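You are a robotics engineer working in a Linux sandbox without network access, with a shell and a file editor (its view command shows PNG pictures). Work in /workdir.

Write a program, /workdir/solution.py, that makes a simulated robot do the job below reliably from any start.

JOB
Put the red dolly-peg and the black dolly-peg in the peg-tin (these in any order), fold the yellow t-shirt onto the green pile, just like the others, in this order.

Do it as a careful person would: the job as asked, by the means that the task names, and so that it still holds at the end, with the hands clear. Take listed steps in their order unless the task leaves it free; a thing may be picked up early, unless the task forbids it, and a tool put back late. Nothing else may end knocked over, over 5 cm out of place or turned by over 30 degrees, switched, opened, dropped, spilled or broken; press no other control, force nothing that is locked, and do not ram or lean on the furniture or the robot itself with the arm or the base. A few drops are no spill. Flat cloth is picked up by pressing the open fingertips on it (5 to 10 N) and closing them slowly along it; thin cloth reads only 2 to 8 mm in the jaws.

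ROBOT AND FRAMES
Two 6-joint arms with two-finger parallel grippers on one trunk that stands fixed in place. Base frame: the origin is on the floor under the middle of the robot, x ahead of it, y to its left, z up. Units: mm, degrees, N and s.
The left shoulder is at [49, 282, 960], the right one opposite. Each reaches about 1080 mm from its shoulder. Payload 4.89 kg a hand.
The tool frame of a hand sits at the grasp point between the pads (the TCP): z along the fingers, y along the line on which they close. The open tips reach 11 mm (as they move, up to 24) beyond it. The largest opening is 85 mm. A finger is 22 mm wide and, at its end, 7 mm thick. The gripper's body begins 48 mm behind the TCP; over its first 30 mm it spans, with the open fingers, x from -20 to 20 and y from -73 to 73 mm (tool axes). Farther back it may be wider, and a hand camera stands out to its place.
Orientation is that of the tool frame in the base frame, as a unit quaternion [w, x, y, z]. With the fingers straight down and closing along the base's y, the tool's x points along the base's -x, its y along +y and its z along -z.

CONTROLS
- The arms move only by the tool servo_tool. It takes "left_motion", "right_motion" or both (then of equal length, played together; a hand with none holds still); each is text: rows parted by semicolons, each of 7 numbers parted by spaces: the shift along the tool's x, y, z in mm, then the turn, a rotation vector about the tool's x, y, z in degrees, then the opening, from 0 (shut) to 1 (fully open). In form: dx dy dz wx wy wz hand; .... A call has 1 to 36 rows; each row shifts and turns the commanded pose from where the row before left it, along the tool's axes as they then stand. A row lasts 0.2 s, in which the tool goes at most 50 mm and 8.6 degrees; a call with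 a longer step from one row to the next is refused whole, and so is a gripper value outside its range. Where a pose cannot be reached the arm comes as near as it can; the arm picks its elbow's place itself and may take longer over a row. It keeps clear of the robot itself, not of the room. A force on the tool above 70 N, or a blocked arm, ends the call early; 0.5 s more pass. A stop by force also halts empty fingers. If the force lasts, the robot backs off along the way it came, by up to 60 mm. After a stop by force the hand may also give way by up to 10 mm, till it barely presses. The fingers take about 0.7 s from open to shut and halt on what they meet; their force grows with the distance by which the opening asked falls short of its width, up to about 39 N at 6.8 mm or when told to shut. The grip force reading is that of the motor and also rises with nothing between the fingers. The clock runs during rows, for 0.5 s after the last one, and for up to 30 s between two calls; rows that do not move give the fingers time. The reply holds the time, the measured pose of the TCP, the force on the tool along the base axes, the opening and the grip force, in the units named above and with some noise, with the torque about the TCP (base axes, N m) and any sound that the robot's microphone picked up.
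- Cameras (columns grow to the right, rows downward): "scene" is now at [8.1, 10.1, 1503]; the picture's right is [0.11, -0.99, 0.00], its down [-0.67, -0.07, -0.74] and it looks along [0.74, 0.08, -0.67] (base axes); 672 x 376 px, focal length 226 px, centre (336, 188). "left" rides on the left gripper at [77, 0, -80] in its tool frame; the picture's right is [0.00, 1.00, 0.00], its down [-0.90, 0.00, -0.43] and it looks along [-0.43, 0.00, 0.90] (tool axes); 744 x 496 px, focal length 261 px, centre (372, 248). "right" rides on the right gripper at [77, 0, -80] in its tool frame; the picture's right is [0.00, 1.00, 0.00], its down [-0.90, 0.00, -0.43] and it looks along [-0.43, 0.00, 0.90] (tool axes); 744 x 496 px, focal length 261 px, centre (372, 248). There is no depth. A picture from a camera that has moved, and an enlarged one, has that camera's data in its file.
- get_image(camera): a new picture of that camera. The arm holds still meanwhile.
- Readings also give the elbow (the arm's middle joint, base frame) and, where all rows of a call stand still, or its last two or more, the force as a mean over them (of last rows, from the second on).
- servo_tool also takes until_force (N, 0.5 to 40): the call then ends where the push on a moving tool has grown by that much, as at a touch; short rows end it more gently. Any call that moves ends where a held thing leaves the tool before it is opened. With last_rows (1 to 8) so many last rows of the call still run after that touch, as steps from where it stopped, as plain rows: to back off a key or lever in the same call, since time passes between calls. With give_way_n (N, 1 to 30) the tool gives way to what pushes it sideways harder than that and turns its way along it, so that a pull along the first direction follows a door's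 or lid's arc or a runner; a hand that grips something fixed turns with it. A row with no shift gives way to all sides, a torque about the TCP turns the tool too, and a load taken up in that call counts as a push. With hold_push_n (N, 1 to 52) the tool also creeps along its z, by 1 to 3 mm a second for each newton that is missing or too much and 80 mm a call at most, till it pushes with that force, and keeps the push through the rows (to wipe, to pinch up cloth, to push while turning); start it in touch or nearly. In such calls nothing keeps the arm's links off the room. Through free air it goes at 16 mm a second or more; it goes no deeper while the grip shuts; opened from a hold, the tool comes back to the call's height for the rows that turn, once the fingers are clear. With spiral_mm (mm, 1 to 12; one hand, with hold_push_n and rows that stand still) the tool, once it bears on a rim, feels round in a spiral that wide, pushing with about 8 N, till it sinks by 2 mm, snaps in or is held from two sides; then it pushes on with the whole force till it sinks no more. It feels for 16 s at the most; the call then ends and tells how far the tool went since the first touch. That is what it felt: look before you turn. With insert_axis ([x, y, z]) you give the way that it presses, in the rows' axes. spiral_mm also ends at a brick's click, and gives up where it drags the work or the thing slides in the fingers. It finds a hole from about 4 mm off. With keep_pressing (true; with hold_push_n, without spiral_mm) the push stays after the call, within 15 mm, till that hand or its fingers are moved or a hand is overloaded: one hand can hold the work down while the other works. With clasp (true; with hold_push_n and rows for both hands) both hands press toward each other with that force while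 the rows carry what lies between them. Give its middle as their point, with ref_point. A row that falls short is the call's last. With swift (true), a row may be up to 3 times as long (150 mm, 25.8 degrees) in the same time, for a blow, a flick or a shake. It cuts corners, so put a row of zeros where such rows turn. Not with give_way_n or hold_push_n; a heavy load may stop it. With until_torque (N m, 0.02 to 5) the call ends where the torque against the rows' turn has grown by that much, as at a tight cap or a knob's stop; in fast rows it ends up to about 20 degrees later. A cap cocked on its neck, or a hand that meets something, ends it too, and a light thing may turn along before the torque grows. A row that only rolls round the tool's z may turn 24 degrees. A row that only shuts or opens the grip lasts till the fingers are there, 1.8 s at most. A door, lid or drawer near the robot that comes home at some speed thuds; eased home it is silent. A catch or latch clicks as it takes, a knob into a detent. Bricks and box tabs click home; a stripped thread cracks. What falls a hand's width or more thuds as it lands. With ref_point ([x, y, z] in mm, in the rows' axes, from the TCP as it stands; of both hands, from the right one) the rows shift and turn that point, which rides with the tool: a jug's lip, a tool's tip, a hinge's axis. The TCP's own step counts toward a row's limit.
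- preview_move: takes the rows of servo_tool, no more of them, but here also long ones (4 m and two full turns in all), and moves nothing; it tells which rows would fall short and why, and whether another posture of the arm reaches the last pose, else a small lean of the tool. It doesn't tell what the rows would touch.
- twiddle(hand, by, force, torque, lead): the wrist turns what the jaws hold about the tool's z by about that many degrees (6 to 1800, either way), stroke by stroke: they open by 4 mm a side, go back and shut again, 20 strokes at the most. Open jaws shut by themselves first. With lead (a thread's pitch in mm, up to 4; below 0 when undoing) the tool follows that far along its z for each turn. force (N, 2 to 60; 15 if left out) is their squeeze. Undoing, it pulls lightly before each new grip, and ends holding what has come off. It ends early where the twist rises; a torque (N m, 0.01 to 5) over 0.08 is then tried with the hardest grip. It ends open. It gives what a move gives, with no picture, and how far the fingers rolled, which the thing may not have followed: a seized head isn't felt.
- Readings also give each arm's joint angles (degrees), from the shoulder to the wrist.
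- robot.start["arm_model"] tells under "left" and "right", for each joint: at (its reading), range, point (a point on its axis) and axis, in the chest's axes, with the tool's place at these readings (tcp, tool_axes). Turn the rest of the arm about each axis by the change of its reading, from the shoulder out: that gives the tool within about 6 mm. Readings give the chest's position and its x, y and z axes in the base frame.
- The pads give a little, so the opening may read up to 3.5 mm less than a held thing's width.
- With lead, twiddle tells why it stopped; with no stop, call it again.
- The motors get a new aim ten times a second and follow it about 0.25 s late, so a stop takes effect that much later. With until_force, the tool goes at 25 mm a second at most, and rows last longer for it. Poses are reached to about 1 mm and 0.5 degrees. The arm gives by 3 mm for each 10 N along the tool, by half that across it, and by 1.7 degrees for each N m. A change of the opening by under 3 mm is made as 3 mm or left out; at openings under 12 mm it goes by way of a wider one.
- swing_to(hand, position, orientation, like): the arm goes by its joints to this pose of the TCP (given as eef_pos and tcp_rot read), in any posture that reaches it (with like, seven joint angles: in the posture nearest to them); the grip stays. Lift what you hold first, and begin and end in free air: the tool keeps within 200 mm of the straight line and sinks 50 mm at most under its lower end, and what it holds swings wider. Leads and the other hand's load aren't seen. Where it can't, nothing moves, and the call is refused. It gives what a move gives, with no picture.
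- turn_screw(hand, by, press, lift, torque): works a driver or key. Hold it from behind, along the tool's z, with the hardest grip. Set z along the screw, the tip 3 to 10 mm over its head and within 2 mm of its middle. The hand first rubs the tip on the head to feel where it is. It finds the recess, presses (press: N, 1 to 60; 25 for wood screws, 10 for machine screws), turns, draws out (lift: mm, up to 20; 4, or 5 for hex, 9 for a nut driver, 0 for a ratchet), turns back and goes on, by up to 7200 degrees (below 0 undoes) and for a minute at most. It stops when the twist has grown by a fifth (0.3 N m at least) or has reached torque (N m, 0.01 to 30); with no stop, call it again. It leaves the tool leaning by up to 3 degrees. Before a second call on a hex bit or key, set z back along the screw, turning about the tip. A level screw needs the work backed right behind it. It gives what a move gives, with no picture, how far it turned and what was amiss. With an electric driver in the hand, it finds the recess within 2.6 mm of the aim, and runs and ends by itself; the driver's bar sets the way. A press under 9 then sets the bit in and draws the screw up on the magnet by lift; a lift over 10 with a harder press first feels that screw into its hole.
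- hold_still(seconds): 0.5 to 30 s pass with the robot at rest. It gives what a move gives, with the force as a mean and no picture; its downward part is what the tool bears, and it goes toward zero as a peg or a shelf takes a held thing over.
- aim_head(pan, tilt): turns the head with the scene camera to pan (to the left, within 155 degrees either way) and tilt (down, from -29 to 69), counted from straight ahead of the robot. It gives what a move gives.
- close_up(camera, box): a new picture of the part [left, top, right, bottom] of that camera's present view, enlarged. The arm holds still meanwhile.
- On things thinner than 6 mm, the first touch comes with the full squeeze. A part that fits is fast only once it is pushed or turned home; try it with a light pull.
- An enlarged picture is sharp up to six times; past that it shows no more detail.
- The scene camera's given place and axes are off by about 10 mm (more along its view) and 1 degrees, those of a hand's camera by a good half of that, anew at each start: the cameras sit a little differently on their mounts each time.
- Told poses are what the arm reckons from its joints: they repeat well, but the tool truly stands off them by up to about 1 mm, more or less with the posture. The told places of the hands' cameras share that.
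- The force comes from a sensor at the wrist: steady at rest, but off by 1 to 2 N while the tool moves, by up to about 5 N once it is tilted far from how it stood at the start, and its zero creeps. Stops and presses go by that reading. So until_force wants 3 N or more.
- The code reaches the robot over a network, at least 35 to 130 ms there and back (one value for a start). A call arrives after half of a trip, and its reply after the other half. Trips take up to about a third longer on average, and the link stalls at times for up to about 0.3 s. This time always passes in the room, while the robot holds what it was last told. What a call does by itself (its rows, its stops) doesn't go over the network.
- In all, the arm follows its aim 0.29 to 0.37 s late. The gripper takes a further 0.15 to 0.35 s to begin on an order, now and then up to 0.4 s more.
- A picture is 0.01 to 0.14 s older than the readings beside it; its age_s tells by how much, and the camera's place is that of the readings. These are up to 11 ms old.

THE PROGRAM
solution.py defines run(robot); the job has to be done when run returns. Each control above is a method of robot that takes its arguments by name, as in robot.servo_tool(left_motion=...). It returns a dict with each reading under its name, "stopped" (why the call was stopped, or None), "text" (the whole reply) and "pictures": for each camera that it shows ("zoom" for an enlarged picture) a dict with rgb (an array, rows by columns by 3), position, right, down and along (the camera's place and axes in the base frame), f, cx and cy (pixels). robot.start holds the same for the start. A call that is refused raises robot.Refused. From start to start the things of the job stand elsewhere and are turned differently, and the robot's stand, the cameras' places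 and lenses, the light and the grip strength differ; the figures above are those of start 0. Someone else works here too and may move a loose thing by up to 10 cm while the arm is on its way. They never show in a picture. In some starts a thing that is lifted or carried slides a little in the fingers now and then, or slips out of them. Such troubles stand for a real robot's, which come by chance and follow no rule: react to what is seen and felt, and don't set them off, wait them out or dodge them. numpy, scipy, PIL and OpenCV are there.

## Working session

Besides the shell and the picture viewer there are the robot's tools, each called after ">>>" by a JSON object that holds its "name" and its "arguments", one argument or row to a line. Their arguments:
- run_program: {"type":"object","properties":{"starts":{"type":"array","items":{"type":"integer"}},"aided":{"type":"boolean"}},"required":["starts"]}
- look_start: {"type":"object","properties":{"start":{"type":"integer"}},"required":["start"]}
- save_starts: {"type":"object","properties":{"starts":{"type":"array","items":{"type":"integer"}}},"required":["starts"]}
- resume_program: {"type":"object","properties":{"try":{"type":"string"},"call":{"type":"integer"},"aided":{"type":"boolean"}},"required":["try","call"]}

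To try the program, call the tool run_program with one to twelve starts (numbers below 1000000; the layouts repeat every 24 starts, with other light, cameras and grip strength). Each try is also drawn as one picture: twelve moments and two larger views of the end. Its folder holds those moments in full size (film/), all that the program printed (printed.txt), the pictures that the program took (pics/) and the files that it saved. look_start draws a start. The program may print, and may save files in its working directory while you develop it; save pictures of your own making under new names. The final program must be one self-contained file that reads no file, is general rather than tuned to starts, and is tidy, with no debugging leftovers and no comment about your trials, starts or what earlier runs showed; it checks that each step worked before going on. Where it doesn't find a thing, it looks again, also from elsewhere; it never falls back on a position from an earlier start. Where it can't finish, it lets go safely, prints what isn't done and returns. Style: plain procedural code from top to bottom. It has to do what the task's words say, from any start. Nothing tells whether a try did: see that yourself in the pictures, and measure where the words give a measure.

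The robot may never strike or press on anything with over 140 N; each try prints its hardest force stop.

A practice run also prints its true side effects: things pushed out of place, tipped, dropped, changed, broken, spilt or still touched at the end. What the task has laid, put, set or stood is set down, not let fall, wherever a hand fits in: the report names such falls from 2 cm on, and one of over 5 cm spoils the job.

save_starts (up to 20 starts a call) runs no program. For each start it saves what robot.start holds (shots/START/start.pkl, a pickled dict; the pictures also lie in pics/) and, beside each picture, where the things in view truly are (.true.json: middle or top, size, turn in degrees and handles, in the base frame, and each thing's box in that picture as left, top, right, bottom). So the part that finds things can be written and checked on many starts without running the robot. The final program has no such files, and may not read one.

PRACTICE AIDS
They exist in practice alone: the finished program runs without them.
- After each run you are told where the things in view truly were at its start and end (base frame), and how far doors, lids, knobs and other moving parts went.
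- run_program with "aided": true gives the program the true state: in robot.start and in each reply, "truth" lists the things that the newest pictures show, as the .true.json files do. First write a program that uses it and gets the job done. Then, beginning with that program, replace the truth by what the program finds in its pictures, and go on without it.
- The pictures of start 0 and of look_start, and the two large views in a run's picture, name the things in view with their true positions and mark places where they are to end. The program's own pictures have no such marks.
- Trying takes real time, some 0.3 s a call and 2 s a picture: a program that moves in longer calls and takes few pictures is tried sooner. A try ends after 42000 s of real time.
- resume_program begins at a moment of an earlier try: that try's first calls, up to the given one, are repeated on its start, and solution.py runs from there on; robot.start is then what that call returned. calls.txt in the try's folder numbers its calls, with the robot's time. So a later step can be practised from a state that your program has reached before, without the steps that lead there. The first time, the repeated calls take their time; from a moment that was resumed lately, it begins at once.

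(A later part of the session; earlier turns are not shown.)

```bash
cd /workdir && cat src/f_fold.py; cat dev/dbg.py dev/e11.py
```

```text
# ---------------------------------------------------------------- sliding the pile

def look_at_pile(covered=False):
    """Find the pile anew from above; where it is covered, the shirt on it counts as a part of it."""
    def pixels(picture):
        green = morph(colours(picture)["green"] | (covered & cloth_pixels(picture)), cv2.MORPH_CLOSE, 2)
        return ndimage.binary_fill_holes(green)

    pile = S["pile"].copy()
    for middle in pile[1] + np.array([0.0, 200.0, -200.0]):
        mask = footprint(look_down(middle), pile[5] - 4.0, pixels)
        if mask is not None and mask.sum() * CELL ** 2 > 0.8 * pile[3] * pile[4]:
            middle, length, width, turn = rectangle(outline_of(mask))
            turn = wrap(turn - pile[2], 90)
            if covered:
                offset = np.clip(to_shirt([*pile[:3], 0.0], middle), -25, 25), np.clip(turn, -8, 8)
                offset = S.setdefault("cover", offset)
                pile[2] += turn - offset[1]
                pile[:2] = to_table([*middle, pile[2], 0.0], -offset[0])
            else:
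                pile[:5] = *middle, pile[2] + turn, length, width
            S["pile"] = pile
            say('pile', pile, [(t['centre'], t['yaw']) for t in LOG['truth'] or [] if 'folded' in t['name']])
            return pile
    raise GiveUp("the pile was not found")


def push_pile(shift, turn):
    """Push the pile with two fingertips low on one of its sides, as nearly by a shift and a turn as that side allows."""
    pile = S["pile"]
    turn = np.clip(turn, -np.linalg.norm(shift) / 6, np.linalg.norm(shift) / 6)
    quarters = round(wrap(heading(shift) - pile[2] - turn / 2) / 90)
    inward = pile[2] + 90 * quarters
    slant = np.clip(wrap(heading(shift) - inward - turn / 2), -26.0, 26.0)
    way = direction(inward + turn / 2 + slant)
    depth, side = pile[3:5][::-1 if quarters % 2 else 1] / 2
    aside = np.clip(-depth * np.tan(np.radians(slant)) - depth ** 2 * np.radians(turn) / (shift @ way), 62 - side, side - 62)
    stations = [(0.0, 22.0, 110.0), (0.0, 22.0, 4.0)] + [(share, 0.0, 4.0) for share in (0.0, 0.25, 0.5, 0.75, 1.0)]
    stations += [(1.0, 20.0, 8.0), (1.0, 25.0, 110.0)]
    for part, pitch, hand, flip in itertools.product((1.0, 0.5, 0.25), (22.0, 10.0, 0.0), HANDS[::-1], (1, -1)):
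        poses = []
        for share, gap, height in stations:
            facing = direction(inward + part * share * turn)
            spot = pile[:2] + part * share * (shift @ way) * way - (depth + 11.0 + gap) * facing + aside * leftward(facing)
            poses.append(tips_at(spot, height, tool(heading(flip * facing), flip * pitch), FULL_OPENING))
        if all(possible(hand, pose, ["tin"]) for pose in poses):
            say('push', part, hand, pitch, flip, shift, turn, slant, aside)
            travel({hand: poses[0], OTHER[hand]: parked(OTHER[hand])})
            move({hand: poses[1:]}, speed=130.0)
            S["pile"] = pile + part * np.array([*(shift @ way) * way, turn, 0, 0, 0])
            return True
    return False


def slide_pile(goal, tolerance, covered=False):
    """Slide the pile to a goal (x, y, heading); tell whether it stands there."""
    for pushes in range(5):
        pile = look_at_pile(covered)
        S.setdefault("home", pile)
        if np.linalg.norm(goal[:2] - pile[:2]) < tolerance:
            return True
        if pushes == 4 or not push_pile(goal[:2] - pile[:2], wrap(goal[2] - pile[2])):
            return False


def make_room():
    """Slide the pile aside if it stands where the shirt is to be spread."""
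    pile = S["pile"]
    if pile[1] > -330:
        y = max(-430.0, S["edges"][1] + 160)
        slide_pile(np.array([min(pile[0], S["edges"][0] + 200), y, pile[2]]), 60.0)


def fetch_pile(y):
    """Slide the pile to a y near the table's edge, where both hands reach it, and turn it as square as the way allows."""
    home = S.get("home", S["pile"])
    spot = np.array([S["edges"][0] + 150, y])
    most = np.linalg.norm(spot - home[:2]) / 6
    return slide_pile(np.array([*spot, home[2] - np.clip(home[2], -most, most)]), 35.0)


# ---------------------------------------------------------------- folding the shirt

def fold_job(spot, target, closing, pull=None):
    """The job that turns cloth over from a spot to a target, after pulling it and the target along if a pull is given."""
    way = [] if pull is None else [(spot + 0.2 * pull, 22.0), (spot + pull, 22.0)]
    start, span = spot if pull is None else spot + pull, target - spot
    peak = max(0.45 * np.linalg.norm(span) - 12.0, 28.0)
    way += [(start + share * span, 12.0 + rise * peak)
            for share, rise in ((0.06, 0.2), (0.25, 0.6), (0.5, 1.0), (0.75, 0.6), (0.92, 0.25), (1.0, 0.0))]
    return job(spot, closing, [stop(*at, 0.0, -50.0 * (k + 1) / len(way) * unit(span)) for k, at in enumerate(way)], 0.5)


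def sweep(plan, way, height):
    """Brush with shut fingertips along a way over the spots where the hands let go."""
    ends = {hand: plan[hand]["way"][-1] for hand in plan}
    spots = {hand: (ends[hand][0] + 22.0 * ends[hand][1][:, 2])[:2] for hand in plan}
    move({hand: [carried(hand, spots[hand] + along * way, height + rise, ends[hand][1])
                 for along, rise in ((-40, 40), (-40, 4), (-20, 0), (35, 0), (50, 45))] for hand in plan}, 130.0)


def side_spot(seen, lie, side, up, depth):
    """The spot at a depth inside the outline that lies farthest to one side of the shirt, at a place along its length."""
    spots = seen["spots"][value_at(seen["inside"], seen["spots"]) >= depth]
    local = to_shirt(lie, spots)
    return spots[np.argmax(side * local[:, 0] - 20.0 * np.maximum(np.abs(local[:, 1] - up) - 4.0, 0.0))]


def side_edges(seen, lie, ups):
    """How far the outline reaches to the shirt's right and left at places along its length."""
    local = to_shirt(lie, seen["outline"])
    bands = [local[np.abs(local[:, 1] - up) < 6, 0] for up in ups]
    return np.array([(band.min(), band.max()) if len(band) else (0.0, 0.0) for band in bands])


def fold_side(seen, lie, side):
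    """Turn one side of the shirt, with its sleeve, over onto its back; tell whether the hands did that as planned."""
    for nearer in (0.0, 25.0, 50.0):
        jobs = []
        for up, depth in ((max(P["side_up"], lie[5] + 19.0), P["side_in"]), (P["sleeve_up"] - nearer, P["sleeve_in"])):
            spot = side_spot(seen, lie, side, up, depth)
            across, up = to_shirt(lie, spot)
            jobs.append(fold_job(spot, to_table(lie, (2 * side * P["side_half"] - across, up)), lie[2] + 90))
        cost, plan = plan_jobs(*jobs)
        if plan:
            break
    say('side', side, nearer, cost, plan and {h: (to_shirt(lie, r['spot']).round().tolist(), round(r['yaw']), round(r['lean'])) for h, r in plan.items()})
    done = carry(plan, P["opening"])
    if done and P["side_sweep"]:
        sweep(plan, -side * leftward(direction(lie[2])), P["side_sweep"])
    return done


def fold_in_half(seen, lie):
    """Pull the narrow strip nearer by its hem and lay the hem over onto its collar end; tell whether the hands did that."""
    local = to_shirt(lie, seen["outline"])
    hem, top = np.percentile(local[np.abs(local[:, 0]) < 70, 1], (15, 100))
    near, far = side_edges(seen, lie, (hem + 35, top - 70)).mean(1)
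    back = (to_table(lie, (far, top - P["length"]))[0] - S["edges"][0] - 60.0) / direction(lie[2])[0]
    jobs = []
    for across in (-P["half_across"], P["half_across"]):
        up = np.max(local[(np.abs(local[:, 0] - near - across) < 10) & (local[:, 1] < 100), 1], initial=hem) + P["half_in"]
        target = to_table(lie, (far + across, 2 * (top - P["length"] - P["half_round"]) - up))
        jobs.append(fold_job(to_table(lie, (near + across, up)), target, lie[2], -back * direction(lie[2])))
    cost, plan = plan_jobs(*jobs)
    say('half', hem, top, near, far, back, cost, plan and {h: (to_shirt(lie, r['spot']).round().tolist(), round(r['yaw']), round(r['lean'])) for h, r in plan.items()})
    done = carry(plan, P["half_open"], 1.5)
    if done and P["half_sweep"]:
        sweep(plan, direction(lie[2]), P["half_sweep"])
    return done


def measure_packet(seen, turn):
    """The lie of a folded shirt whose heading is about the given one: (x, y of its fold, heading, 0, length, width)."""
    for _ in range(2):
        lie = np.array([*seen["middle"], turn, 0.0])
        ups = np.arange(-70.0, 61.0, 10.0)
        edges = side_edges(seen, lie, ups)
        slope, centre = np.polyfit(ups, edges.mean(1), 1)
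        turn += np.degrees(np.arctan(slope))
    local = to_shirt(lie, seen["outline"]) - (centre, 0.0)
    start = np.median(local[(np.abs(local[:, 0]) < 60) & (local[:, 1] < 0), 1])
    return np.array([*to_table(lie, (centre, start)), turn, 0.0, local[:, 1].max() - start, np.diff(edges).mean()])


def plan_turning_over(seen, packet):
    """Plan to lift the packet by its right edge, to carry it across the pile and to draw it back down onto it, face up."""
    pile, (length, width) = S["pile"], packet[4:6]
    goal = np.array([*(pile[:2] + (P["shift"] - length / 2) * direction(pile[2])), pile[2], 0.0])
    ups = np.array([P["grab_end"], length - P["grab_top"]])
    local = np.c_[side_edges(seen, packet, ups)[:, 0] + P["grab_in"], ups]
    starts, ends = to_table(packet, local), to_table(goal, local * (-1.0, 1.0))
    out, ahead = -leftward(direction(packet[2])), leftward(direction(pile[2]))
    start, end = starts.mean(0), ends.mean(0) - P["short"] * ahead
    turn = wrap(pile[2] - packet[2] + P["twist"])
    hang, base = width - P["grab_in"] - 6.0, pile[5] + 2.0
    top, over = hang + pile[5] + 25.0, end - (hang + P["over"]) * ahead
    if P["mode"] == "X":
        lifted = start - 0.35 * hang * out
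        way = [(start - 0.02 * hang * out, 30.0, 0.0, 0.0), (start - 0.2 * hang * out, 0.5 * hang, 0.0, 0.0)]
        way += [(lifted + share * (over - lifted), top, share, 0.0) for share in (0.0, 0.25, 0.5, 0.75, 1.0)]
    else:
        over = end - (hang + P["low_over"]) * ahead
        way = [(start, 30.0, 0.0, 0.0)]
        way += [(start + share * (over - start), base + rise, share, 0.0)
                for share, rise in ((0.1, 35.0), (0.3, 60.0), (0.55, 80.0), (0.8, 0.6 * hang), (0.93, 0.7 * hang), (1.0, hang - P["low_drop"]))]
        way += [(end - (hang + 22.0) * ahead, base + hang - 8.0, 1.0, 0.0)]
    way += [(end - (hang - 5.0) * ahead, base + hang - 35.0, 1.0, 0.0)]
    way += [(end - (hang - (hang - 30.0) * np.cos(angle)) * ahead, base + 8.0 + 0.85 * (hang - 30.0) * np.sin(angle), 1.0, np.cos(angle))
            for angle in np.radians((68.0, 48.0, 28.0, 10.0))]
    way += [(end, base + 3.0, 1.0, 1.0)]
    jobs = []
    for spot in starts:
        arm, far = heading(spot - start), np.linalg.norm(spot - start) + P["taut"]
        jobs.append(job(spot, heading(out), [stop(at + far * direction(arm + share * turn), height, share * turn,
                                                  -lean * P["end_lean"] * ahead) for at, height, share, lean in way], 1.0))
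    cost, plan = plan_jobs(*jobs)
    say('relay', packet, goal, turn, local, cost, plan and {h: (r['spot'].round().tolist(), round(r['yaw']), round(r['lean'])) for h, r in plan.items()})
    return plan


def fold_on_table():
    """Spread the shirt face down, and fold its sides and its hem over; return what is then seen and the packet, or None."""
    tag('heap')
    seen, lie = spread_shirt()
    LOG['data']['lie'] = lie
    for side in (1, -1):
        tag('side%d' % side)
        done = fold_side(seen, lie, side)
        seen = look_at_shirt(seen["middle"][1], 8.0)
        edge = side * side_edges(seen, lie, np.linspace(lie[5] + 35, 370, 9))[:, int(side > 0)]
        say(done, edge)
        if np.abs(edge - 91.0).max() > P["check"] * 18.0:
            return None
    tag('half')
    done = fold_in_half(seen, lie)
    seen = look_at_shirt(seen["middle"][1], 14.0)
    packet = measure_packet(seen, lie[2])
    say('packet', done, packet)
    print('half', packet[4:].round(), end='; ')
    return (seen, packet) if (np.abs(packet[4:] - (226.0, 182.0)) < P["check"] * 18.0).all() else None


def lies_neatly():
    """Whether the shirt lies face up on the pile, about as large as the others and flush with them."""
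    pile = S["pile"]
    seen = look_at_shirt(pile[1], 14.0, pile[5] + 2.0)
    local = to_shirt([*pile[:3], 0.0], seen["outline"])
    packet = measure_packet(seen, pile[2])
    say('final', to_shirt([*pile[:3], 0.0], packet[:2]), packet[2] - pile[2], packet[4:], local.min(0), local.max(0), len(seen["print"]))
    print('on pile', local.min(0).round(), local.max(0).round(), round(wrap(packet[2] - pile[2])))
    take('scene', [above(S['pile'][:2] + (x, y), 40.0) for x in (-170, 170) for y in (-170, 170)])
    return True


def fold_onto_pile():
    """Fold the shirt and lay it on the pile, from the beginning again where a step goes wrong."""
    for _ in range(P["attempts"]):
        tag('room')
        make_room()
        folded = fold_on_table()
        if folded is None:
            continue
        seen, packet = folded
        tag('fetch')
        fetch_pile(packet[1] - 250.0)
        tag('transfer')
        carry(plan_turning_over(seen, packet), P["grab_open"], 2.0, P["speed"])
        if lies_neatly():
            return
    raise GiveUp("the shirt could not be folded neatly")

# ---- development only
import time, pickle
def _wrap_robot(robot):
    class W:
        Refused = robot.Refused
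        start = robot.start
        def __getattr__(self, name):
            f = getattr(robot, name)
            def call(**kw):
                if time.time() - LOG['t0'] > LOG['limit']: raise TimeoutError('dev time limit')
                t = time.time(); r = f(**kw); LOG['n'] += 1
                if r.get('truth'): LOG['truth'] = r['truth']
                if name in ('servo_tool', 'hold_still', 'swing_to'):
                    hs = [h for h in HANDS if h + '_motion' in kw] or HANDS
                    n = max([kw[h + '_motion'].count(';') + 1 for h in HANDS if h + '_motion' in kw] or [0])
                    LOG['lines'].append('#%d t=%.1f real %.0f rows %d %s ' % (LOG['n'], r['clock'], time.time() - t, n, {k: v for k, v in kw.items() if 'motion' not in k} or '') + ' '.join('%s %s F%s w%.1f g%.0f' % (h[0], r[h + '_eef_pos'], r[h + '_force'], r[h + '_grip_width'], r[h + '_finger_force']) for h in hs) + ' ' + (r['stopped'] or '')[:90] + ''.join(' | ' + l for l in r['text'].split('\n') if any(w in l for w in ('short', 'sound', 'heard', 'clear', 'slid', 'left the'))))
                elif name in ('get_image', 'close_up'):
                    y = [t for t in r.get('truth') or [] if 'yellow' in t['name']]
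                    LOG['lines'].append('#%d %s %s ' % (LOG['n'], name, kw['camera']) + (str({k: (np.array(v).astype(int).tolist() if k != 'lies_open' else v) for k, v in y[0].items() if k not in ('name', 'box', 'corners')}) if y else ''))
                    p = dict(list(r['pictures'].values())[0]) if len(r['pictures']) == 1 else dict(r['pictures']['zoom' if name == 'close_up' else kw['camera']])
                    p['png'] = cv2.imencode('.png', p.pop('rgb')[..., ::-1])[1]
                    p.update(n=LOG['n'], camera=kw['camera'], truth=r.get('truth'), reply={k: v for k, v in S['reply'].items() if k not in ('pictures', 'text', 'arm_model', 'truth')}, tag=LOG['tag'], table=S['table'], mount={k: v.copy() for k, v in S['mount'].items()}, white=dict(S['white']))
                    LOG['pics'].append(p)
                return r
            return call
    return W()
LOG = dict(t0=time.time(), limit=3000, n=0, lines=[], pics=[], tag='', truth=None, data={})
def say(*a):
    LOG['lines'].append('   ' + ' '.join(str(np.round(x, 1).tolist() if isinstance(x, (np.ndarray, float, np.floating)) else x) for x in a))
def tag(t):
    LOG['tag'] = t; say('==', t)
def truth(name):
    return [t for t in LOG['truth'] if name in t['name']][0]
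LAYOUTS = {0: [501, 251, 1065], 1: [572, 184, 1082], 2: [563, 345, 1028], 3: [616, 477, 1101], 4: [642, 328, 1091], 5: [533, 173, 1010], 6: [500, 253, 1098], 7: [589, 334, 1046], 8: [603, 254, 1076], 9: [680, 157, 1002], 10: [501, 252, 1075], 11: [584, 194, 1091], 12: [540, 342, 1048], 13: [544, 135, 1088], 14: [651, 407, 996], 15: [664, 418, 1036], 16: [561, 435, 1102], 17: [577, 224, 1075], 18: [607, 229, 1068], 19: [550, 544, 1031], 20: [453, 403, 1104], 21: [660, 432, 1077], 22: [590, 466, 1023], 23: [526, 349, 1061]}
def layout(robot):
    return min(LAYOUTS, key=lambda k: np.linalg.norm(np.subtract(LAYOUTS[k], robot.start['left_eef_pos'])))
def run(robot):
    t0 = time.time(); LOG['truth'] = robot.start.get('truth')
    try:
        main(_wrap_robot(robot))
    except Exception:
        import traceback; say(traceback.format_exc()); print(traceback.format_exc()[-500:])
    finally:
        open('log.txt', 'w').write('\n'.join(LOG['lines']) + '\n')
        pickle.dump(dict(pics=LOG['pics'], data=LOG['data']), open('pics.pkl', 'wb'))
        print('real %.0f' % (time.time() - t0))
def main(robot):
    k = layout(robot); LOG['limit'] = 7000
    P.update(VARIANTS.get(k, {}))
    begin(robot); survey()
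    left = put_pegs_in_tin()
    say('edges', np.array(S['edges']), 'tin', S['tin'], 'pile', S['pile'], 'left over', left, P)
    if left: print('left over', left)
    chain()
def chain():
    fold_onto_pile()
    tag('home'); print(slide_pile(S['home'], 20.0, True), (S['pile'] - S['home'])[:3].round())
    travel({hand: parked(hand) for hand in HANDS}); take('scene', [above(S['pile'][:2] + (x, y), 40.0) for x in (-170, 170) for y in (-170, 170)])
VARIANTS = {0: dict(),
 1: dict(dip=290.0, mode='low', low_over=70.0, low_drop=28.0),
 2: dict(dip=200.0, side_sweep=7.0, half_sweep=14.0),
 5: dict(dip=290.0, sleeve_up=325.0, grab_end=32.0),
 6: dict(mode='low', low_over=85.0, sleeve_up=285.0, half_in=2.0, grab_in=2.0, grab_open=34.0),
 7: dict(dip=0.0, side_sweep=7.0, half_sweep=14.0, grab_end=60.0),
 9: dict(dip=290.0, side_in=4.0, sleeve_in=5.0, half_in=3.0, grab_in=2.0, grab_open=34.0, end_lean=65.0),
 13: dict( side_sweep=7.0, half_sweep=14.0, speed=230.0),
 16: dict(sleeve_up=325.0, half_in=12.0, half_sweep=12.0, grab_end=60.0),
 19: dict(dip=290.0, side_sweep=5.0, half_sweep=11.0, taut=6.0),
 22: dict(mode='low', grab_end=32.0, low_over=60.0, low_drop=20.0),
 23: dict(sleeve_up=285.0, end_lean=65.0, speed=230.0)}
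```

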